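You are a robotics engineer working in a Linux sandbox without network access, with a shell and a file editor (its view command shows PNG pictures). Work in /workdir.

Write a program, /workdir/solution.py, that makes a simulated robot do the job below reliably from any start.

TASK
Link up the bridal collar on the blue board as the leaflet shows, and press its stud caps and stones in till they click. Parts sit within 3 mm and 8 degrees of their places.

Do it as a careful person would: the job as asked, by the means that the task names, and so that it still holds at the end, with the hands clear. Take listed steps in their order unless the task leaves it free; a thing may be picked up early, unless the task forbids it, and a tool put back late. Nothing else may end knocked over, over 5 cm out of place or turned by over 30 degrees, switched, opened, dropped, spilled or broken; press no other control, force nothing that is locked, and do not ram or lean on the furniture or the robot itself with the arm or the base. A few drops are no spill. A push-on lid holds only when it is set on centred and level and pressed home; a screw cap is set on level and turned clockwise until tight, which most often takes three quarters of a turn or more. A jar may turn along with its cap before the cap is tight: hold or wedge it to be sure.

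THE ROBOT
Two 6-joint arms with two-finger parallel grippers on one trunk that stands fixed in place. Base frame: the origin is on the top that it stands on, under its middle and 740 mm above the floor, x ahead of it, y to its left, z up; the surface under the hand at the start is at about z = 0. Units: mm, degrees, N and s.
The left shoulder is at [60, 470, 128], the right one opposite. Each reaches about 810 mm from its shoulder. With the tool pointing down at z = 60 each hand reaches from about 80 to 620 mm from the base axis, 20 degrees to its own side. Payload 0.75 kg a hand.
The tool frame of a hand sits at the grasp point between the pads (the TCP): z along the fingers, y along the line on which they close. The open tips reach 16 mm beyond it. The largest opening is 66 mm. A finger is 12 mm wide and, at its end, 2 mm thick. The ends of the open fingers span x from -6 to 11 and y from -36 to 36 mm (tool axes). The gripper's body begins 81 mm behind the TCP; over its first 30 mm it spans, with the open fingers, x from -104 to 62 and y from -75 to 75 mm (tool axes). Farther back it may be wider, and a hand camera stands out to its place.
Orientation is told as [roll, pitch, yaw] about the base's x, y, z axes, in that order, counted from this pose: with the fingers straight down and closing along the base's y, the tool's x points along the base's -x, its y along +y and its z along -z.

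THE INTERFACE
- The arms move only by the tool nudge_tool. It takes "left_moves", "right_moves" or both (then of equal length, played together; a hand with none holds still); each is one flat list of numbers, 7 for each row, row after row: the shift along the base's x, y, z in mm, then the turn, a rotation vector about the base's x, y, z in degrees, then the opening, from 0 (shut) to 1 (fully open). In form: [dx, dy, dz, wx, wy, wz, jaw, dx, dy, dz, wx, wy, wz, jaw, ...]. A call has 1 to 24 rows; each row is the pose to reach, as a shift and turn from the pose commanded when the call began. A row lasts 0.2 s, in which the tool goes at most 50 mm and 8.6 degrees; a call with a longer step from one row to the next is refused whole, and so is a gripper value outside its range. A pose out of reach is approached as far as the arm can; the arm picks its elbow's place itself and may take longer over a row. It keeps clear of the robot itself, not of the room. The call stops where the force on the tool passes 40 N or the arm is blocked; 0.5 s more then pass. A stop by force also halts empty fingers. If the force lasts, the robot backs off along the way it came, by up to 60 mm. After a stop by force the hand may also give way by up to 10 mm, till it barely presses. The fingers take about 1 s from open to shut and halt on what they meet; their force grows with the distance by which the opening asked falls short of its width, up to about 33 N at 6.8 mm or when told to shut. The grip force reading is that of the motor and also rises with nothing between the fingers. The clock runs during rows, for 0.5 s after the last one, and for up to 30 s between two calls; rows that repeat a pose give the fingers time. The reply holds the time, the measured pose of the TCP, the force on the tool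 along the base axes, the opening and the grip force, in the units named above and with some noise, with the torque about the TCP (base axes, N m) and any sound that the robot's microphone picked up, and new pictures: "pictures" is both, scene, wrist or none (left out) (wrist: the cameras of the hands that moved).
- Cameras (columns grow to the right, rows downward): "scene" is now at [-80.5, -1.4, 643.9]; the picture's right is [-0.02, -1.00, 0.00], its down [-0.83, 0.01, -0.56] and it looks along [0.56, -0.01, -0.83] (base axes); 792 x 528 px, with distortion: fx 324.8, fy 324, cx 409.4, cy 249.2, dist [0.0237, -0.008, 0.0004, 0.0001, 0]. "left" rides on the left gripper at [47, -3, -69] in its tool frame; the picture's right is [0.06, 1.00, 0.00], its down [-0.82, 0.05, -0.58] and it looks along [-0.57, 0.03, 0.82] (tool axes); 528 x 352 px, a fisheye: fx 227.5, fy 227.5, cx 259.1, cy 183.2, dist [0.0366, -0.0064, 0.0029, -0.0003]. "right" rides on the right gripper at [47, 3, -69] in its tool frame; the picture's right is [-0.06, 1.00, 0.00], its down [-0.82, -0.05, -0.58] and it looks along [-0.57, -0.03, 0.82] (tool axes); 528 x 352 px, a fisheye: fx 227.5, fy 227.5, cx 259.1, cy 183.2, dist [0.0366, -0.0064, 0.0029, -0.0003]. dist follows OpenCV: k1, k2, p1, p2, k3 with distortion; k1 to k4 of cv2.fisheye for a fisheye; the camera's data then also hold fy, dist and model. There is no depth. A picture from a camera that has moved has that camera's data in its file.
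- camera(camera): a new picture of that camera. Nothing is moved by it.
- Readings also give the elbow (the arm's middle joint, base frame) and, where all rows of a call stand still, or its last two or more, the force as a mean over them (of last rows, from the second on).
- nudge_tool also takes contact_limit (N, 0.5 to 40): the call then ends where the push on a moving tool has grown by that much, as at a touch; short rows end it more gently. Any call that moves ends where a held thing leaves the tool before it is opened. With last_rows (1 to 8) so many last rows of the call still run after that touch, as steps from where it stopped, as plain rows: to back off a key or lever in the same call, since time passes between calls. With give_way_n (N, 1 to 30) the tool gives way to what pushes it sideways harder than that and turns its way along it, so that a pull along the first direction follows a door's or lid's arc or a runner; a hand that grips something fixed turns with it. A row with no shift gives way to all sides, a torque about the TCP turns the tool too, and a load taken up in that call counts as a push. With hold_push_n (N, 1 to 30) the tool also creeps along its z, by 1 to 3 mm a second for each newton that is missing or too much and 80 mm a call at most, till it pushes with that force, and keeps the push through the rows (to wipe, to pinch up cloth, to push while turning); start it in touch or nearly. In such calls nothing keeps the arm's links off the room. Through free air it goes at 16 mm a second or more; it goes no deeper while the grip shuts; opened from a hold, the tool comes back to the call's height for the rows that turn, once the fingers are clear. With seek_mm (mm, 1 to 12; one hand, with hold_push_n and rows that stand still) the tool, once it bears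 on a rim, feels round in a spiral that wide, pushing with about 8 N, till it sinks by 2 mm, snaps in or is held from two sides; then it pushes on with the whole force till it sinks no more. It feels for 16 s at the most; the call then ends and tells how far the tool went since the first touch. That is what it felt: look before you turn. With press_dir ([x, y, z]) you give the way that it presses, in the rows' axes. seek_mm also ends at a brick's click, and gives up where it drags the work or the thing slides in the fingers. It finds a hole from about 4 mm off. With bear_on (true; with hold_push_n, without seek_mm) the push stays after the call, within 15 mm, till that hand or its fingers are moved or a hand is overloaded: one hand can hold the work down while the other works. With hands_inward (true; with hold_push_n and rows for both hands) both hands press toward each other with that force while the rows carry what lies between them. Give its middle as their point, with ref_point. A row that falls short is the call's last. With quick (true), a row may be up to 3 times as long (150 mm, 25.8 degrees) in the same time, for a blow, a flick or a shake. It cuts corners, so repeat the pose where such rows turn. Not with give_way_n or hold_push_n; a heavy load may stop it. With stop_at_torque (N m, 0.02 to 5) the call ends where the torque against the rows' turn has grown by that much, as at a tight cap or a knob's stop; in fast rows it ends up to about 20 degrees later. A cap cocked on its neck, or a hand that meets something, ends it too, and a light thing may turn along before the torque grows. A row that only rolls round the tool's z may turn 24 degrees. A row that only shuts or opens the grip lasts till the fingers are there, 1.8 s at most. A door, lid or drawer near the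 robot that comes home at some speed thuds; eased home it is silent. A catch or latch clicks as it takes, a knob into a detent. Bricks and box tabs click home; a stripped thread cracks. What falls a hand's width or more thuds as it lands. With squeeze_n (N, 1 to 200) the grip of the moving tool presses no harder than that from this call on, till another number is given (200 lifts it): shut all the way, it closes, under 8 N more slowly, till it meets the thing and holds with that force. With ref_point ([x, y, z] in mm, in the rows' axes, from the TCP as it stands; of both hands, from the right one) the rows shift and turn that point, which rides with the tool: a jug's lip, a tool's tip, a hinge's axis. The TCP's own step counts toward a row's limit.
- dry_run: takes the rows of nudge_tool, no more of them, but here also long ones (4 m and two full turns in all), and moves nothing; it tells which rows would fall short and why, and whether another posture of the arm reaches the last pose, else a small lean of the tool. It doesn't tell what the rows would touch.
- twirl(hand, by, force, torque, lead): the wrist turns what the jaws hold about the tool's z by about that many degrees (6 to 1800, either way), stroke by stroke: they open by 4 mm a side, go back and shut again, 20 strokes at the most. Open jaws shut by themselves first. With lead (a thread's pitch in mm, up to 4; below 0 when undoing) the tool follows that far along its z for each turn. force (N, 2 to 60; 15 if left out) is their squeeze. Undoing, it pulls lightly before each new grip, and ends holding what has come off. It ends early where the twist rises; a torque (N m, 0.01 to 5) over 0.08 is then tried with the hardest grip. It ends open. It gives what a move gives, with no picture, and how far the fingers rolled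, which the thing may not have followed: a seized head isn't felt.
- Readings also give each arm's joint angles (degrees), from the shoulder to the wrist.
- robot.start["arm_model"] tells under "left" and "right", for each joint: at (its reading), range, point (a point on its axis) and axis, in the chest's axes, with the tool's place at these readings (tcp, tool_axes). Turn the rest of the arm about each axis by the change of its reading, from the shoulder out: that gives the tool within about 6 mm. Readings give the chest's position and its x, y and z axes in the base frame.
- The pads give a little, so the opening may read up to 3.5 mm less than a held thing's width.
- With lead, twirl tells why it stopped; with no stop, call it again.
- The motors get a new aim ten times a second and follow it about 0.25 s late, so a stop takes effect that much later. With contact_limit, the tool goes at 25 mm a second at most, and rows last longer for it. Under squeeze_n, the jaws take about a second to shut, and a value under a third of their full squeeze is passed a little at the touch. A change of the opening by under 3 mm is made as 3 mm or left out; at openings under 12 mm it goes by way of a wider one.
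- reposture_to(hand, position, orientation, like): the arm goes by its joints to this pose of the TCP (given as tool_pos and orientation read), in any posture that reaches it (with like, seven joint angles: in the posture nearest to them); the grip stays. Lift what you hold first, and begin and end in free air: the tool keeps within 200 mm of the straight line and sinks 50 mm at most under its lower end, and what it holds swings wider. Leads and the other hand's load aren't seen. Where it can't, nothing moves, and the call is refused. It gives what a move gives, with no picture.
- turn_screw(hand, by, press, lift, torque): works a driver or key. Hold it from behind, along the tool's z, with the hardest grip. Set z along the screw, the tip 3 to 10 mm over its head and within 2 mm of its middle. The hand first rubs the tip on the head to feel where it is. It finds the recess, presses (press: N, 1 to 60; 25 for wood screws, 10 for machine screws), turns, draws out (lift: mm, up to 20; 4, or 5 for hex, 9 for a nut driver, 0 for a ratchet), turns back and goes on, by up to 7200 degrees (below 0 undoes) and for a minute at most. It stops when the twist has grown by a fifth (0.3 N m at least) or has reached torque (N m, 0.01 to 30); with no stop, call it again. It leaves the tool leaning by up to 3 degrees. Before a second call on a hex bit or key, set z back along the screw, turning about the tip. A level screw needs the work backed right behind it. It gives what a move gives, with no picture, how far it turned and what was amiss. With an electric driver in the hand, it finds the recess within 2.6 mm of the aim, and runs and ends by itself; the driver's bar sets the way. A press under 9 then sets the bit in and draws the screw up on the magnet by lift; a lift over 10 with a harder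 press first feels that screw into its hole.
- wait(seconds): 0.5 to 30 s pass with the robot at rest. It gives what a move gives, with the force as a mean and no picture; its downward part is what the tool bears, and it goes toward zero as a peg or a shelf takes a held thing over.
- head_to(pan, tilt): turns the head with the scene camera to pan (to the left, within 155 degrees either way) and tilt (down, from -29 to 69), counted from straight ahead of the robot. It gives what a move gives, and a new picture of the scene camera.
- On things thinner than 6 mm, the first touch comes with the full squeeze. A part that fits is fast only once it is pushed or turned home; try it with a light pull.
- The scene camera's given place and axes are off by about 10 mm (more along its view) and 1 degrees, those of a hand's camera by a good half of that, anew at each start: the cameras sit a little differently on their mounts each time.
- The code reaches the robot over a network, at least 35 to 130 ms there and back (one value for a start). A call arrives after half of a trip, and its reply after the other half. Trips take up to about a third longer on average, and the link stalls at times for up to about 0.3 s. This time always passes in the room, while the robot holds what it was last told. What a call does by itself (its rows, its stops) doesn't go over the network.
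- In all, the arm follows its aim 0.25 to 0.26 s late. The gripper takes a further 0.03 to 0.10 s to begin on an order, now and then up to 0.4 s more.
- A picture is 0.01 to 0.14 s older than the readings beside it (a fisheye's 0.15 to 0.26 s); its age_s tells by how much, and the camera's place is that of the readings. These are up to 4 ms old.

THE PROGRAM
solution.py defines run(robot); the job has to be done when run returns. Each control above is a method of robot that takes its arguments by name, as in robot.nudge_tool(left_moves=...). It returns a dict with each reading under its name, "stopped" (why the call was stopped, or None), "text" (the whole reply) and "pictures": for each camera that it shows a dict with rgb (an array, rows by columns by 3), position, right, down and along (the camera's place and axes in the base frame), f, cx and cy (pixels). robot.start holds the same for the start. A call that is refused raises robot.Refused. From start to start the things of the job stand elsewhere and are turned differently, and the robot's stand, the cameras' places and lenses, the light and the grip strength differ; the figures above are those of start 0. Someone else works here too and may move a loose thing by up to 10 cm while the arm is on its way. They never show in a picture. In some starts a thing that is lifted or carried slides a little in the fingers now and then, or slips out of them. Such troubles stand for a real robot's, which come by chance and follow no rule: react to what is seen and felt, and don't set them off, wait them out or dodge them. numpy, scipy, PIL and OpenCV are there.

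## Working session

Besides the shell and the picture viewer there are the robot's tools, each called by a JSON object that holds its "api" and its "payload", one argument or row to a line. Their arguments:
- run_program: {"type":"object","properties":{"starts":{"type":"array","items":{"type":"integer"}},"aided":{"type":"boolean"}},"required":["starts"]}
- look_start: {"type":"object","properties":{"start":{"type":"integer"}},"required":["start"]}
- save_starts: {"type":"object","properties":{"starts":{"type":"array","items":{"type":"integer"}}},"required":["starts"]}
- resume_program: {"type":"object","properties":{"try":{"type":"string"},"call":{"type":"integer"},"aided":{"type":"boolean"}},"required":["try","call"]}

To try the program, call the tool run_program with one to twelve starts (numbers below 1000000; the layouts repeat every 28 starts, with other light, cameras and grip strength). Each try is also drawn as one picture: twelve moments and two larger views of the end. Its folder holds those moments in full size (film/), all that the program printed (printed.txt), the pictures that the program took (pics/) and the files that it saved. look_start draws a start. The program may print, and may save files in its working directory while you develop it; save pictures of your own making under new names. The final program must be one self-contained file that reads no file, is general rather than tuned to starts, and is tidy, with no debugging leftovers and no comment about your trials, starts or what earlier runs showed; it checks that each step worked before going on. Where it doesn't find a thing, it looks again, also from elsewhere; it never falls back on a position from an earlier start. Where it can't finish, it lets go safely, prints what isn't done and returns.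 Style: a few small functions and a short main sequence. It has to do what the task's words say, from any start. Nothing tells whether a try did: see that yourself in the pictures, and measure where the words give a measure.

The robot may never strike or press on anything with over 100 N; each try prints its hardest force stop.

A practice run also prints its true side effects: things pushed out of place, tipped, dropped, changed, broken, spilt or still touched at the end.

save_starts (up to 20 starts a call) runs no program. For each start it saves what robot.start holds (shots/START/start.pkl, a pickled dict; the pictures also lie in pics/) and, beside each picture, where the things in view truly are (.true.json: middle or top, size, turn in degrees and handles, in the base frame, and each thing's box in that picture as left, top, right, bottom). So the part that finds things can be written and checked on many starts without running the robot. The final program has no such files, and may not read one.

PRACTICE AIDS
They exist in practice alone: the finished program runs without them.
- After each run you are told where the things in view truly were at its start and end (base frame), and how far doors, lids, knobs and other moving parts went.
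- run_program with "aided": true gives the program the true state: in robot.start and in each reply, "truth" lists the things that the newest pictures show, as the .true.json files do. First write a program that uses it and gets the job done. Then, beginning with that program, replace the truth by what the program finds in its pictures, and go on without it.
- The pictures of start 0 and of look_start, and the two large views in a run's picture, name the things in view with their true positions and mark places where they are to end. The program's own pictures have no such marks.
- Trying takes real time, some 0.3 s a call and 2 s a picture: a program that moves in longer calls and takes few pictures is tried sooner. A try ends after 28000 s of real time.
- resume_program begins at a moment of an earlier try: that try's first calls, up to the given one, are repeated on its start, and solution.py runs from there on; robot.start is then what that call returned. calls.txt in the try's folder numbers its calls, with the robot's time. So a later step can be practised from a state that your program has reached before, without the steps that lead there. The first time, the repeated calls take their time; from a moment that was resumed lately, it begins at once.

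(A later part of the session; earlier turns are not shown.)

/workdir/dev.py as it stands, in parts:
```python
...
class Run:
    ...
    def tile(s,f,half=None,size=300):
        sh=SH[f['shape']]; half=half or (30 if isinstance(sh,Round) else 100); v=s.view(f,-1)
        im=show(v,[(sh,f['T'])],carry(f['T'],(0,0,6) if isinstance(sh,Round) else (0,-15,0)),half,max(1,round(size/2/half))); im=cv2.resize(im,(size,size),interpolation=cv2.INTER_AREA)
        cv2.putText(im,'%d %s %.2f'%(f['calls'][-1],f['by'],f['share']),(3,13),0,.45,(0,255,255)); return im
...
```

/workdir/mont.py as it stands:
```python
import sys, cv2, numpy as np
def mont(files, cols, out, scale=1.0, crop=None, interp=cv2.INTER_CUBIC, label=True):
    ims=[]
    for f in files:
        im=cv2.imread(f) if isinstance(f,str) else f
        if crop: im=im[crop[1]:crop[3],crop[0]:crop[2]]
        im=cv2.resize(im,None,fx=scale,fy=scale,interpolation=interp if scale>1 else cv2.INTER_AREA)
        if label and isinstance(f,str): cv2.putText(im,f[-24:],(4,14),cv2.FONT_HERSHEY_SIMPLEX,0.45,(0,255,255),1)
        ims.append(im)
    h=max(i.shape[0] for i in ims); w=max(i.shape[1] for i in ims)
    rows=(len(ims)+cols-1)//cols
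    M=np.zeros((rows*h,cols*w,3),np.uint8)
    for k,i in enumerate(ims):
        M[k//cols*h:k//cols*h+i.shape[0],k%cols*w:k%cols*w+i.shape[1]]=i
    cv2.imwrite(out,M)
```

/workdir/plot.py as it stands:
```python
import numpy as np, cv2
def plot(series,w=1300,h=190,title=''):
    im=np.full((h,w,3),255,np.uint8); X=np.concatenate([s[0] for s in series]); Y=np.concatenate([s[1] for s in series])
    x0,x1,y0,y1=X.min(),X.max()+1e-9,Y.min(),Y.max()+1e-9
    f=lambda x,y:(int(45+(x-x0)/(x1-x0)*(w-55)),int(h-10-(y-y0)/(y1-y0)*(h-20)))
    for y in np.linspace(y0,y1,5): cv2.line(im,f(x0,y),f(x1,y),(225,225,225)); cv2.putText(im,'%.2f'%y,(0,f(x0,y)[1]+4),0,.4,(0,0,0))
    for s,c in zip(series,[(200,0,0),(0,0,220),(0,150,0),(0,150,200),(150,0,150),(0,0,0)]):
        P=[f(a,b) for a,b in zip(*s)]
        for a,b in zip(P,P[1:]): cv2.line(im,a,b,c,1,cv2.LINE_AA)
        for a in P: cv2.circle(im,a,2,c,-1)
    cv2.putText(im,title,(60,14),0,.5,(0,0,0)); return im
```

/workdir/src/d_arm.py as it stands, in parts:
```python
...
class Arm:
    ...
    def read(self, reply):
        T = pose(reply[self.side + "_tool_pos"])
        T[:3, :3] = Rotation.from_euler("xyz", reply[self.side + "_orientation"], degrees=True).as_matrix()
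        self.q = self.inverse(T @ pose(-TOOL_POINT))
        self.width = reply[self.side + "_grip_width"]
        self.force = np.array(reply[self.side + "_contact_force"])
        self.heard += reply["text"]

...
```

```bash
cd /workdir && grep -v refresh runs/018*/printed.txt | cut -c1-150 | head -330
```

```text
[23] calibrated left 8 0.83 [ 7.1  -2.39 -1.97  0.    0.    1.26] [ 0.   -0.16 -0.27 -2.27  0.31  0.  ] [-0.46  0.24  1.52 -0.23 -0.23 -1.78]
[43] calibrated right 8 2.34 [ 0.94 -5.86 -0.18  0.    0.    0.68] [ 0.   -0.11  0.04  0.47 -0.59  0.  ] [-0.68  0.22  1.02  0.2  -0.11 -0.41]
[45] plan pendant plate left 0.96 lean 0.0 direct
[47] measure pendant plate [ 236.29  169.05   -0.34   -0.02   -0.29 -147.18] 0.97
[47] plan pendant plate left 1.02 lean 0.22 direct
[49] measure pendant plate [ 236.25  168.67   -0.18   -0.43    0.31 -147.09] 0.97
[53] measure pendant plate [ 235.12  168.28    0.27   -0.67    0.91 -147.02] 0.89
[53] at grasp [ 0.41 -1.35  1.2   0.    0.42  0.  ]
[55] in hand pendant plate [-0.07 -0.52  0.27  0.86  0.08 -1.07] 0.91 14.8
[57] in hand pendant plate [-0.04 -0.11  0.06  0.32  0.05 -0.11] 0.89 14.8
[61] in hand pendant plate [-0.01 -0.13 -0.    0.23  0.02 -0.11] 0.94 14.8
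[66] above True [ 0.43 -0.42  7.3  -0.15 -0.05  0.14]
[67] down [-0.55  0.6   1.94  0.17 -0.45  0.18] [-1.1  5.5  5.3]
[71] measure pendant plate [229.03 -30.85  15.86  -0.01  -0.33 -89.24] 0.99
[71] LAID pendant [-0.46  1.02 -0.14 -0.22 -0.21  0.21] [-1.02 -0.45 -0.14  0.21 -0.22  0.21]
[73] plan right end plate left 7.23 lean 0.0 relay
[75] measure right end plate [350.26 197.27  -0.18   0.19  -0.17 -85.26] 0.98
[75] plan right end plate left 7.27 lean 0.24 relay
[77] measure right end plate [350.63 197.48   0.05   0.5   -0.14 -85.17] 0.95
[79] measure right end plate [350.37 197.53   0.3    0.67  -0.23 -85.07] 0.93
[79] at grasp [-0.84  0.12 -0.15  0.4   0.19 -0.02]
[81] in hand right end plate [ 0.11 -0.78  0.03  0.07 -0.04  1.55] 0.92 17.7
[83] in hand right end plate [-0.08 -0.   -0.05 -0.03 -0.08  0.05] 0.94 17.7
[87] in hand right end plate [-0.2  -0.04  0.34  0.09  0.31  0.01] 0.9 17.7
[88] above True [ 0.15  0.39  5.84 -0.06 -0.14 -0.03]
[89] down [ 0.4  -0.15  1.03 -0.16 -0.17 -0.  ] [ 2.  -3.1  4.8]
[91] plan right end plate right 0.42 lean 0.0 direct
[94] measure right end plate [282.54 -11.92  16.02   0.11   0.3  -89.49] 0.98
[94] plan right end plate right 0.48 lean 0.29 direct
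[99] measure right end plate [282.53 -12.06  15.97   0.05   0.4  -89.42] 0.96
[102] measure right end plate [282.59 -12.33  16.15   0.24   0.21 -89.39] 0.89
[102] at grasp [ 0.23 -0.87 -1.15 -0.37  0.05 -0.02]
[104] in hand right end plate [ 0.1  -0.18  0.22 -0.09  0.04 -0.04] 0.91 17.9
[106] in hand right end plate [-0.03  0.02  0.02 -0.04 -0.16  0.04] 0.87 17.9
[110] in hand right end plate [-0.03  0.06  0.01 -0.07 -0.09 -0.01] 0.81 17.9
[111] above True [ 0.19  0.22  6.17 -0.05  0.18  0.16]
[112] down [-0.19  0.11  0.37 -0.05  0.18  0.16] [1.9 0.  5.4]
[116] measure right end plate [ 281.95 -114.27   16.37   -0.11    0.43  -25.32] 0.97
[116] LAID right end [-0.22  0.15  0.37 -0.01  0.44  0.13] [-0.15 -0.22  0.37 -0.44 -0.    0.13]
[119] plan left end plate left 0.49 lean 0.0 direct
[121] measure left end plate [408.6  310.74  -0.12  -0.06   0.22 163.22] 0.97
[121] plan left end plate left 0.52 lean 0.16 direct
[124] measure left end plate [408.68 310.8    0.45  -0.11   0.04 163.22] 0.96
[127] measure left end plate [408.7  310.8    0.56  -0.23   0.1  163.17] 0.94
[127] at grasp [-0.71 -0.31 -0.17 -0.2   0.11  0.1 ]
[129] in hand left end plate [-0.16  0.12 -0.11  0.09  0.05 -0.13] 0.95 17.7
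[131] in hand left end plate [-0.08 -0.01  0.08 -0.19 -0.25 -0.03] 0.96 17.7
[135] in hand left end plate [-0.13  0.08  0.39 -0.38  0.26 -0.02] 0.93 17.7
[138] above True [0.05 0.28 6.44 0.17 0.16 0.13]
[139] down [ 0.5   0.23  0.64 -0.09 -0.19 -0.23] [ 0.8 -2.1  5.5]
[143] measure left end plate [ 280.89   51.83   16.12   -0.07   -0.61 -153.58] 0.97
[143] LAID left end [ 0.34  0.14  0.12 -0.44 -0.06 -0.13] [-0.14  0.34  0.12  0.05 -0.44 -0.13]
[143] studs apart 53.83
[145] plan link plate left 5.07 lean 10.0 direct
[147] measure link plate [105.59 310.1   -0.85   0.25  -0.31 134.94] 0.79
[147] plan link plate left 5.03 lean 9.74 direct
[149] measure link plate [106.03 309.91  -0.59   0.41  -0.07 134.53] 0.82
[153] measure link plate [106.55 309.37  -0.04   0.54   0.16 134.18] 0.9
[153] at grasp [ 0.48  0.    0.66 -0.13 -0.01 -0.3 ]
[155] in hand link plate [ 0.08 -0.26  0.43 -0.26  0.32 -0.19] 0.86 20.8
[157] in hand link plate [-0.06  0.04  0.08 -0.19  0.37  0.12] 0.91 20.8
[165] in hand link plate [-0.19 -0.08 -0.22  0.12  2.32 -0.9 ] 0.93 20.8
[165] studs apart 53.13
[169] above True [ 0.67  0.1  11.63 -0.09  0.09  0.01]
[170] down [ 0.34  0.66  4.83 -0.19 -0.27  0.  ] [ 1.7 -4.6  2.6]
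[171] down [ 0.41  0.98  4.13  0.15 -0.23 -0.49] [-2.9 11.4 -2. ]
[172] down [ 0.81  0.32  0.82  0.1  -0.15 -0.09] [-0.7 -0.6  6.5]
[173] in hand link plate [ 0.06  0.05  0.12 -0.17  0.23  0.13] 0.92 20.8
[173] down [ 0.73  0.36  0.93  0.02 -0.41  0.06]
[177] measure link plate [243.84 -79.58  16.4    0.24   0.02 -56.97] 0.95
[177] LAID right link [ 0.65  0.54  0.4   0.21 -0.1   0.28] [-1.13 -0.17  0.4   0.1   0.21  0.47]
[177] studs apart 53.21
[181] plan link plate left 0.98 lean 0.0 direct
[183] measure link plate [280.88 316.79  -0.25   0.17   0.24  77.93] 0.99
[183] plan link plate left 1.04 lean 0.27 direct
[185] measure link plate [280.62 316.87  -0.02   0.16   0.33  78.  ] 0.97
[193] measure link plate [279.1  315.46   0.16   0.09   0.59  77.63] 0.96
[193] at grasp [-2.31  1.05  0.81  0.14  0.33 -0.3 ]
[195] in hand link plate [-0.63 -1.61 -0.16  0.24 -0.26  2.57] 0.95 20.8
[197] in hand link plate [-0.15 -0.14  0.24 -0.18  0.22 -0.16] 0.95 20.8
[204] in hand link plate [ 0.01  0.14 -0.04  0.42 -0.53  0.33] 0.98 20.8
[204] studs apart 53.57
[211] above False [ 4.66  2.62 11.17  0.4  -0.15  0.43]
[212] down [ 0.29  0.18  7.28 -0.12  0.01 -0.23] [ 2.7 -4.2  4.6]
[213] down [ 0.55  0.35  3.79 -0.16 -0.07  0.29] [ 2.7 -1.3  2.9]
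[214] down [ 0.44 -0.39  2.   -0.31 -0.23 -0.3 ] [ 1.5 -2.   2.8]
[215] in hand link plate [-0.04 -0.06  0.35 -0.4   0.24 -0.27] 0.95 20.8
[215] down [ 0.42 -0.32  2.35  0.14 -0.1  -0.58]
[219] measure link plate [ 242.15   17.91   16.28   -0.     -0.21 -122.46] 0.97
[219] LAID left link [-0.13  0.25  0.28 -0.15 -0.08  1.08] [-0.68 -0.91  0.28  0.08 -0.15 -1.02]
[222] plan stud cap right 7.41 lean 0.0 relay
[224] measure stud cap [ 213.32 -457.74    0.      0.      0.      0.  ] 1.0
[224] plan stud cap right 7.31 lean 0.0 relay
[226] measure stud cap [ 212.74 -457.59    0.      0.      0.      0.  ] 0.95
[229] measure stud cap [ 213.11 -457.48    0.      0.      0.      0.  ] 0.62
[229] TROUBLE the stud cap is no longer there
[233] plan stud cap right 7.41 lean 0.0 relay
[235] measure stud cap [ 213.08 -457.61    0.      0.      0.      0.  ] 1.0
[235] plan stud cap right 7.31 lean 0.0 relay
[237] measure stud cap [ 213.29 -457.47    0.      0.      0.      0.  ] 0.92
[240] measure stud cap [ 212.94 -457.53    0.      0.      0.      0.  ] 0.7
[240] TROUBLE the stud cap is no longer there
[244] plan stud cap right 7.41 lean 0.0 relay
[246] measure stud cap [ 213.27 -457.48    0.      0.      0.      0.  ] 0.95
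[246] plan stud cap right 7.31 lean 0.0 relay
[248] measure stud cap [ 212.83 -457.55    0.      0.      0.      0.  ] 0.9
[250] measure stud cap [ 212.99 -457.35    0.      0.      0.      0.  ] 0.63
[250] TROUBLE the stud cap is no longer there
[254] plan stud cap right 7.41 lean 0.0 relay
[256] measure stud cap [ 213.01 -457.48    0.      0.      0.      0.  ] 0.98
[256] plan stud cap right 7.32 lean 0.0 relay
[259] measure stud cap [ 213.16 -457.22    0.      0.      0.      0.  ] 0.87
[263] measure stud cap [ 213.03 -457.81    0.      0.      0.      0.  ] 0.7
[263] TROUBLE the stud cap is no longer there
[267] plan stud cap right 7.41 lean 0.0 relay
[269] measure stud cap [ 213.02 -457.73    0.      0.      0.      0.  ] 0.98
[269] plan stud cap right 7.31 lean 0.0 relay
[271] measure stud cap [ 212.72 -457.7     0.      0.      0.      0.  ] 0.93
[273] measure stud cap [ 212.92 -457.81    0.      0.      0.      0.  ] 0.7
[273] TROUBLE the stud cap is no longer there
[277] plan stud cap right 7.41 lean 0.0 relay
[279] measure stud cap [ 212.88 -457.38    0.      0.      0.      0.  ] 0.95
[279] plan stud cap right 7.32 lean 0.0 relay
[282] measure stud cap [ 212.98 -457.58    0.      0.      0.      0.  ] 0.88
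[287] measure stud cap [ 212.94 -457.46    0.      0.      0.      0.  ] 0.72
[287] TROUBLE the stud cap is no longer there
[291] plan stud cap right 7.41 lean 0.0 relay
[293] measure stud cap [ 212.77 -457.39    0.      0.      0.      0.  ] 0.98
[293] plan stud cap right 7.32 lean 0.0 relay
[295] measure stud cap [ 212.44 -457.63    0.      0.      0.      0.  ] 0.97
[297] measure stud cap [ 212.76 -457.68    0.      0.      0.      0.  ] 0.8
[297] at grasp [ 0.18  0.18 -1.55 -0.13  0.48 -0.44]
[299] in hand stud cap [ 0.01 -0.06  0.05  0.   -0.   -0.  ] 0.92 11.2
[301] in hand stud cap [ 0.04  0.    0.05 -0.    0.   -0.  ] 0.88 11.2
[306] in hand stud cap [ 0.1   0.02  0.04 -0.   -0.   -0.  ] 0.81 11.2
[307] above True [-0.94 -0.88  6.81 -0.42  0.05  0.2 ]
[308] down [ 0.62 -0.45 -0.47 -0.11 -0.02  0.29] [-0.2  1.6 10.4]
[310] plan stud cap right 7.55 lean 0.0 relay
[313] measure stud cap [ 164.82 -132.53   16.      0.      0.      0.  ] 1.0
[313] plan stud cap right 10.21 lean 0.0 relay
[315] measure stud cap [ 164.99 -132.37   16.      0.      0.      0.  ] 0.88
[321] measure stud cap [ 165.05 -132.29   16.      0.      0.      0.  ] 0.65
[321] TROUBLE the stud cap is no longer there
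[325] plan stud cap right 7.55 lean 0.0 relay
[327] measure stud cap [ 165.1  -132.27   16.      0.      0.      0.  ] 0.98
[327] plan stud cap right 10.22 lean 0.0 relay
[331] measure stud cap [ 164.99 -132.29   16.      0.      0.      0.  ] 0.78
[333] measure stud cap [ 164.84 -132.35   16.      0.      0.      0.  ] 0.73
[333] at grasp [ 0.4   0.77  0.55  0.06 -0.17  0.16]
[335] in hand stud cap [ 0.09 -0.15  0.    0.    0.   -0.  ] 0.44 11.2
[337] in hand stud cap [-0.05 -0.15  0.01 -0.    0.   -0.  ] 0.37 11.2
[337] TROUBLE the stud cap has shifted in the fingers
[341] plan stud cap right 7.58 lean 0.0 relay
[343] measure stud cap [ 164.85 -133.78   16.      0.      0.      0.  ] 0.98
[343] plan stud cap right 10.22 lean 0.0 relay
[347] measure stud cap [ 165.06 -133.31   16.      0.      0.      0.  ] 0.78
[351] measure stud cap [ 164.44 -133.6    16.      0.      0.      0.  ] 0.7
[351] TROUBLE the stud cap is no longer there
[355] plan stud cap right 7.55 lean 0.0 relay
[357] measure stud cap [ 164.98 -133.51   16.      0.      0.      0.  ] 1.0
[357] plan stud cap right 10.19 lean 0.0 relay
[361] measure stud cap [ 164.82 -133.65   16.      0.      0.      0.  ] 0.83
[365] measure stud cap [ 164.69 -133.45   16.      0.      0.      0.  ] 0.63
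[365] TROUBLE the stud cap is no longer there
[369] plan stud cap right 7.55 lean 0.0 relay
[371] measure stud cap [ 164.97 -133.66   16.      0.      0.      0.  ] 0.98
[371] plan stud cap right 10.19 lean 0.0 relay
[373] measure stud cap [ 164.62 -133.47   16.      0.      0.      0.  ] 0.82
[375] measure stud cap [ 164.25 -134.     16.      0.      0.      0.  ] 0.78
[375] at grasp [-0.36 -0.31  1.36 -0.04  0.13  0.02]
[377] in hand stud cap [ 0.23 -0.    0.06 -0.   -0.   -0.  ] 0.81 11.2
[379] in hand stud cap [-0.08 -0.    0.05  0.    0.   -0.  ] 0.73 11.2
[383] in hand stud cap [-0.59  0.01  0.04  0.   -0.    0.  ] 0.73 11.2
[388] above True [-0.22  0.14  7.89  0.12  0.14  0.16]
[389] down [ 0.68  0.16  1.38  0.12 -0.16  0.26] [1.8 0.6 2.8]
[391] plan stud cap right 7.04 lean 0.0 relay
[393] measure stud cap [173.4    9.02  16.     0.     0.     0.  ] 1.0
[393] plan stud cap right 7.39 lean 0.0 relay
[395] measure stud cap [173.32   8.39  16.     0.     0.     0.  ] 0.9
[400] measure stud cap [173.41   8.38  16.     0.     0.     0.  ] 0.65
[400] TROUBLE the stud cap is no longer there
[404] plan stud cap right 7.01 lean 0.0 relay
[406] measure stud cap [173.08   8.6   16.     0.     0.     0.  ] 1.0
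[406] plan stud cap right 7.39 lean 0.0 relay
[410] measure stud cap [173.37   8.59  16.     0.     0.     0.  ] 0.82
[418] measure stud cap [173.07   8.85  16.     0.     0.     0.  ] 0.68
[418] TROUBLE the stud cap is no longer there
[422] plan white stone right 2.72 lean 0.0 direct
[424] measure white stone [ 394.98 -130.32    0.      0.      0.      0.  ] 1.0
[424] plan white stone right 2.72 lean 0.0 direct
[427] measure white stone [ 395.06 -130.05    0.      0.      0.      0.  ] 1.0
[432] measure white stone [ 394.85 -129.92    0.      0.      0.      0.  ] 1.0
[432] at grasp [-0.11 -0.13 -1.57 -0.13 -0.22  0.02]
[434] in hand white stone [ 0.23 -1.3   0.1  -0.    0.   -0.  ] 0.97 11.2
[436] in hand white stone [-0.   -0.09  0.03 -0.   -0.   -0.  ] 0.81 11.2
[440] in hand white stone [-0.04  0.04  0.03  0.    0.    0.  ] 0.94 11.2
[447] above False [ 0.5   1.79 10.54  0.3  -0.07 -0.17]
[449] down [ 1.45  2.05  5.04  0.42 -0.13 -0.08] [-0.2  2.3 10.2]
[450] bear 0 [ 1.55  1.96  4.74  0.42 -0.14 -0.08] [ 0.4  2.6 18. ] 11.2
[451] bear 5 [ 1.48  1.91  4.53  0.55 -0.2  -0.08] [-0.1  2.5 19.4] 11.2
[452] bear 10 [ 1.44  1.81  4.23  0.8  -0.33  0.02] [-0.8  0.  17.5] 11.2
[453] bear 15 [ 1.35  1.66  4.13  0.71 -0.36  0.02] [ 0.2  3.8 19.6] 11.2
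[454] bear 20 [ 0.82  1.25  3.23  0.68 -0.26  0.01] [ 0.   3.5 22.5] 11.2
[455] bear 25 [ 0.86 -1.26 -2.49 -0.05 -0.29  0.11] [ 0.3  3.6 19.2] 11.2
[456] in hand white stone [-0.31  1.01 -0.06 -0.    0.    0.  ] 0.38 11.2
[456] TROUBLE the white stone has shifted in the fingers
[460] plan white stone right 2.61 lean 0.0 direct
[462] measure white stone [197.68 -33.26  16.     0.     0.     0.  ] 1.0
[462] plan white stone right 64.44 lean 0.0 direct
[462] TROUBLE no way to grip the white stone
[466] plan white stone right 2.61 lean 0.0 direct
[468] measure white stone [197.91 -33.43  16.     0.     0.     0.  ] 1.0
[468] plan white stone right 64.44 lean 0.0 direct
[468] TROUBLE no way to grip the white stone
[472] plan white stone left 9.28 lean 0.0 relay
[474] measure white stone [198.39 -31.9   16.     0.     0.     0.  ] 1.0
[474] plan white stone left 71.07 lean 0.0 relay
[474] TROUBLE no way to grip the white stone
[478] plan white stone right 9.08 lean 0.0 relay
[480] measure white stone [197.98 -32.67  16.     0.     0.     0.  ] 0.98
[480] plan white stone right 71.1 lean 0.0 relay
[480] TROUBLE no way to grip the white stone
[484] plan white stone left 9.28 lean 0.0 relay
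[486] measure white stone [198.09 -32.25  16.     0.     0.     0.  ] 1.0
[486] plan white stone left 71.07 lean 0.0 relay
[486] TROUBLE no way to grip the white stone
[490] plan red stone right 7.75 lean 0.0 direct
[492] measure red stone [ 195.61 -294.39    0.      0.      0.      0.  ] 0.67
[492] measure red stone [ 269.5 -306.5    0.     0.     0.     0. ] 0.0
[492] TROUBLE the red stone was not found
[496] plan red stone right 7.75 lean 0.0 direct
[498] measure red stone [ 195.37 -294.21    0.      0.      0.      0.  ] 0.58
[498] measure red stone [ 280.9  -219.64    0.      0.      0.      0.  ] 0.12
[498] plan red stone left 7.77 lean 0.0 direct
[502] measure red stone [350.5 484.    0.    0.    0.    0. ] 0.0
[502] measure red stone [437.5 481.    0.    0.    0.    0. ] 0.0
[502] TROUBLE the red stone was not found
[506] plan red stone right 7.75 lean 0.0 direct
[508] measure red stone [ 195.48 -294.4     0.      0.      0.      0.  ] 0.63
[508] measure red stone [ 284.08 -384.38    0.      0.      0.      0.  ] 0.05
[508] plan red stone left 7.77 lean 0.0 direct
[511] measure red stone [350.5 484.    0.    0.    0.    0. ] 0.0
[511] measure red stone [437.5 473.5   0.    0.    0.    0. ] 0.0
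[511] TROUBLE the red stone was not found
[515] plan blue stone right 0.12 lean 0.0 direct
[517] measure blue stone [ 335.64 -216.36    0.      0.      0.      0.  ] 0.73
[517] plan blue stone right 0.12 lean 0.0 direct
[520] measure blue stone [ 335.77 -216.2     0.      0.      0.      0.  ] 0.95
[523] measure blue stone [ 336.05 -216.07    0.      0.      0.      0.  ] 0.92
[523] at grasp [-0.48 -0.11 -0.28  0.01  0.25  0.28]
[525] in hand blue stone [ 0.05  0.15 -0.04 -0.    0.   -0.  ] 0.82 14.0
[527] in hand blue stone [ 0.02 -0.02 -0.05  0.   -0.    0.  ] 0.68 14.0
[530] in hand blue stone [-0.03 -0.03 -0.02 -0.   -0.   -0.  ] 0.62 14.0
[537] above False [-0.97 -0.28  8.04  0.08  0.04 -0.07]
[539] down [-0.1  -0.16  4.04  0.12 -0.1   0.02] [-1.3 -0.8  5.7]
[540] bear 0 [-0.02 -0.52  0.45 -0.06 -0.01  0.02] [-0.5 -1.4  6.8] 14.0
  [541 t=825.9] ['heard: snap']
[541] bear 5 [ 0.31  0.05 -0.36  0.12 -0.1   0.02] [ 3.8  2.7 15.7] 14.3
[542] bear 10 [ 0.31  0.05 -0.36  0.12 -0.1   0.02] [ 1.   2.1 16.8] 14.3
[543] bear 15 [ 0.35  0.11 -0.36  0.3  -0.19  0.02] [ 2.   0.7 17.7] 14.3
[544] bear 20 [ 0.35  0.01 -0.36  0.3  -0.19  0.02] [ 3.   5.  23.5] 14.0
[545] bear 25 [ 0.35  0.01 -0.36  0.3  -0.19  0.02] [ 3.9  3.6 26.5] 14.0
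[546] in hand blue stone [ 0.04 -0.34 -0.07 -0.   -0.   -0.  ] 0.53 14.0
[551] measure blue stone [ 278.89 -120.97   18.2     0.      0.      4.53] 0.65
[551] SEATED blue stone [ 278.7  -120.81   18.2     0.      0.      4.53]
[553] plan blue stone right 4.04 lean 10.0 direct
[555] measure blue stone [ 269.14 -328.57    0.      0.      0.      0.  ] 0.9
[555] plan blue stone right 4.04 lean 10.0 direct
[559] measure blue stone [ 269.33 -328.7     0.      0.      0.      0.  ] 0.87
[563] measure blue stone [ 269.43 -329.02    0.      0.      0.      0.  ] 0.72
[563] TROUBLE the blue stone is no longer there
[567] plan blue stone right 4.04 lean 10.0 direct
[569] measure blue stone [ 269.44 -328.72    0.      0.      0.      0.  ] 0.88
[569] plan blue stone right 4.04 lean 10.0 direct
[571] measure blue stone [ 269.57 -328.66    0.      0.      0.      0.  ] 0.82
[574] measure blue stone [ 269.79 -328.37    0.      0.      0.      0.  ] 0.87
[574] at grasp [ 0.7  -0.44  0.2  -0.24  0.08 -0.27]
[576] in hand blue stone [-0.09  0.14 -0.03 -0.    0.   -0.  ] 0.73 14.0
[578] in hand blue stone [ 0.08  0.01 -0.05 -0.   -0.    0.  ] 0.73 14.0
[586] in hand blue stone [-0.11  0.12 -0.02  0.    0.   -0.  ] 0.85 14.0
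[593] above False [-0.74  0.28  8.32 -0.18  0.22 -0.13]
[595] down [ 0.75 -0.03  2.22 -0.27  0.03  0.43] [0.2 2.1 2.4]
[596] bear 0 [ 0.99  0.34  0.42 -0.09 -0.06  0.22] [ 1.9  3.4 10.3] 14.0
[597] bear 5 [ 1.01  0.86  0.34  0.22 -0.11  0.24] [ 3.1  6.8 13.8] 14.0
[598] bear 10 [ 1.01  0.86  0.34  0.22 -0.11  0.24] [ 2.6  7.9 16.6] 14.0
[599] bear 15 [ 0.92  0.51  0.33  0.09 -0.15  0.22] [ 1.5  3.6 15.8] 14.0
[600] bear 20 [ 0.96  0.49  0.33  0.04 -0.24  0.3 ] [ 2.7  6.2 18. ] 14.0
[601] bear 25 [ 0.96  0.39  0.23  0.04 -0.24  0.2 ] [ 4.   9.6 23.5] 14.0
[602] in hand blue stone [ 0.87 -0.47 -0.12  0.    0.   -0.  ] 0.5 14.0
[607] measure blue stone [276.41  59.06  18.2    0.     0.    26.37] 0.85
[607] SEATED blue stone [276.08  58.3   18.2    0.     0.    26.37]
[609] plan green stone right 0.28 lean 0.0 direct
[611] measure green stone [ 260.12 -212.67    0.      0.      0.      0.  ] 0.8
[611] plan green stone right 0.28 lean 0.0 direct
[614] measure green stone [ 260.89 -212.5     0.      0.      0.      0.  ] 0.83
[617] measure green stone [ 260.56 -212.05    0.      0.      0.      0.  ] 0.85
[617] at grasp [-0.91  0.18 -0.1  -0.05  0.18  0.01]
[619] in hand green stone [ 0.04 -0.22 -0.06  0.   -0.    0.  ] 0.74 16.9
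[621] in hand green stone [ 0.02 -0.02 -0.07  0.    0.   -0.  ] 0.82 16.9
[625] in hand green stone [ 0.11 -0.15 -0.08  0.   -0.    0.  ] 0.82 16.9
[628] above True [ 0.16  0.03  8.56 -0.18 -0.05  0.43]
[630] down [ 1.21  0.3   2.35  0.25 -0.16  0.12] [-0.5  0.6  2.4]
[631] bear 0 [ 0.88 -0.11  0.65  0.23 -0.06  0.12] [-0.2  1.   4.5] 16.9
[632] bear 5 [ 0.94  0.1   0.35  0.27 -0.26  0.02] [ 0.4 -0.1 11.8] 16.9
  [633 t=939.1] ['heard: snap']
[633] bear 10 [ 0.54  0.4  -0.15  0.27 -0.25  0.02] [ 1.2  0.7 11.7] 16.9
  [634 t=940.5] ['heard: pop']
[634] bear 15 [ 0.44  0.2  -0.15  0.27 -0.25  0.02] [-1.  -2.  12.9] 16.9
[635] bear 20 [ 0.31  0.19 -0.15  0.25 -0.16  0.02] [-1.2 -4.  18.1] 16.9
[636] bear 25 [ 0.31  0.09 -0.25  0.25 -0.16  0.02] [ 0.3  0.  23.7] 16.9
[637] in hand green stone [-0.22  0.18 -0.06  0.   -0.    0.  ] 0.58 16.9
  [639 t=947.0] ['heard: snap']
[642] measure green stone [236.77 -86.44  18.2    0.     0.    48.46] 0.73
[642] SEATED green stone [237.34 -85.01  18.2    0.     0.    48.46]
[644] plan green stone right 0.44 lean 0.0 direct
[646] measure green stone [ 409.98 -299.25    0.      0.      0.      0.  ] 0.55
[646] measure green stone [ 400. -389.    0.    0.    0.    0.] 0.0
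[646] plan green stone left 0.22 lean 0.0 direct
[649] measure green stone [346.43 484.19   0.     0.     0.     0.  ] 0.18
[649] measure green stone [257.5 553.    0.    0.    0.    0. ] 0.0
[649] TROUBLE the green stone was not found
[653] plan green stone right 0.45 lean 0.0 direct
[655] measure green stone [ 410.29 -298.93    0.      0.      0.      0.  ] 0.6
[655] measure green stone [ 493. -314.    0.    0.    0.    0.] 0.0
[655] plan green stone left 0.22 lean 0.0 direct
[658] measure green stone [347.02 483.54   0.     0.     0.     0.  ] 0.2
[658] measure green stone [437.5 428.5   0.    0.    0.    0. ] 0.0
[658] TROUBLE the green stone was not found
[662] plan green stone right 0.44 lean 0.0 direct
[664] measure green stone [ 410.37 -299.15    0.      0.      0.      0.  ] 0.58
```

```bash
cd /workdir && cat > /tmp/a.py <<'E'
exec(open('dev.py').read())
R=Run('018')
want=[224,226,229,299,306,313,321,335,383,424,432,434,440,456,492,517,520,523,525,530,546,551,563,586,611,617,619,625,642,646]
fs=[next(f for f in R.fits if f['calls'][-1]==c and f['by'] in('measure','in_hand')) for c in want]
mont([R.tile(f,half=40,size=320) for f in fs],6,'v/a.png',1)
E
python /tmp/a.py
```

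```text
(no output)
```

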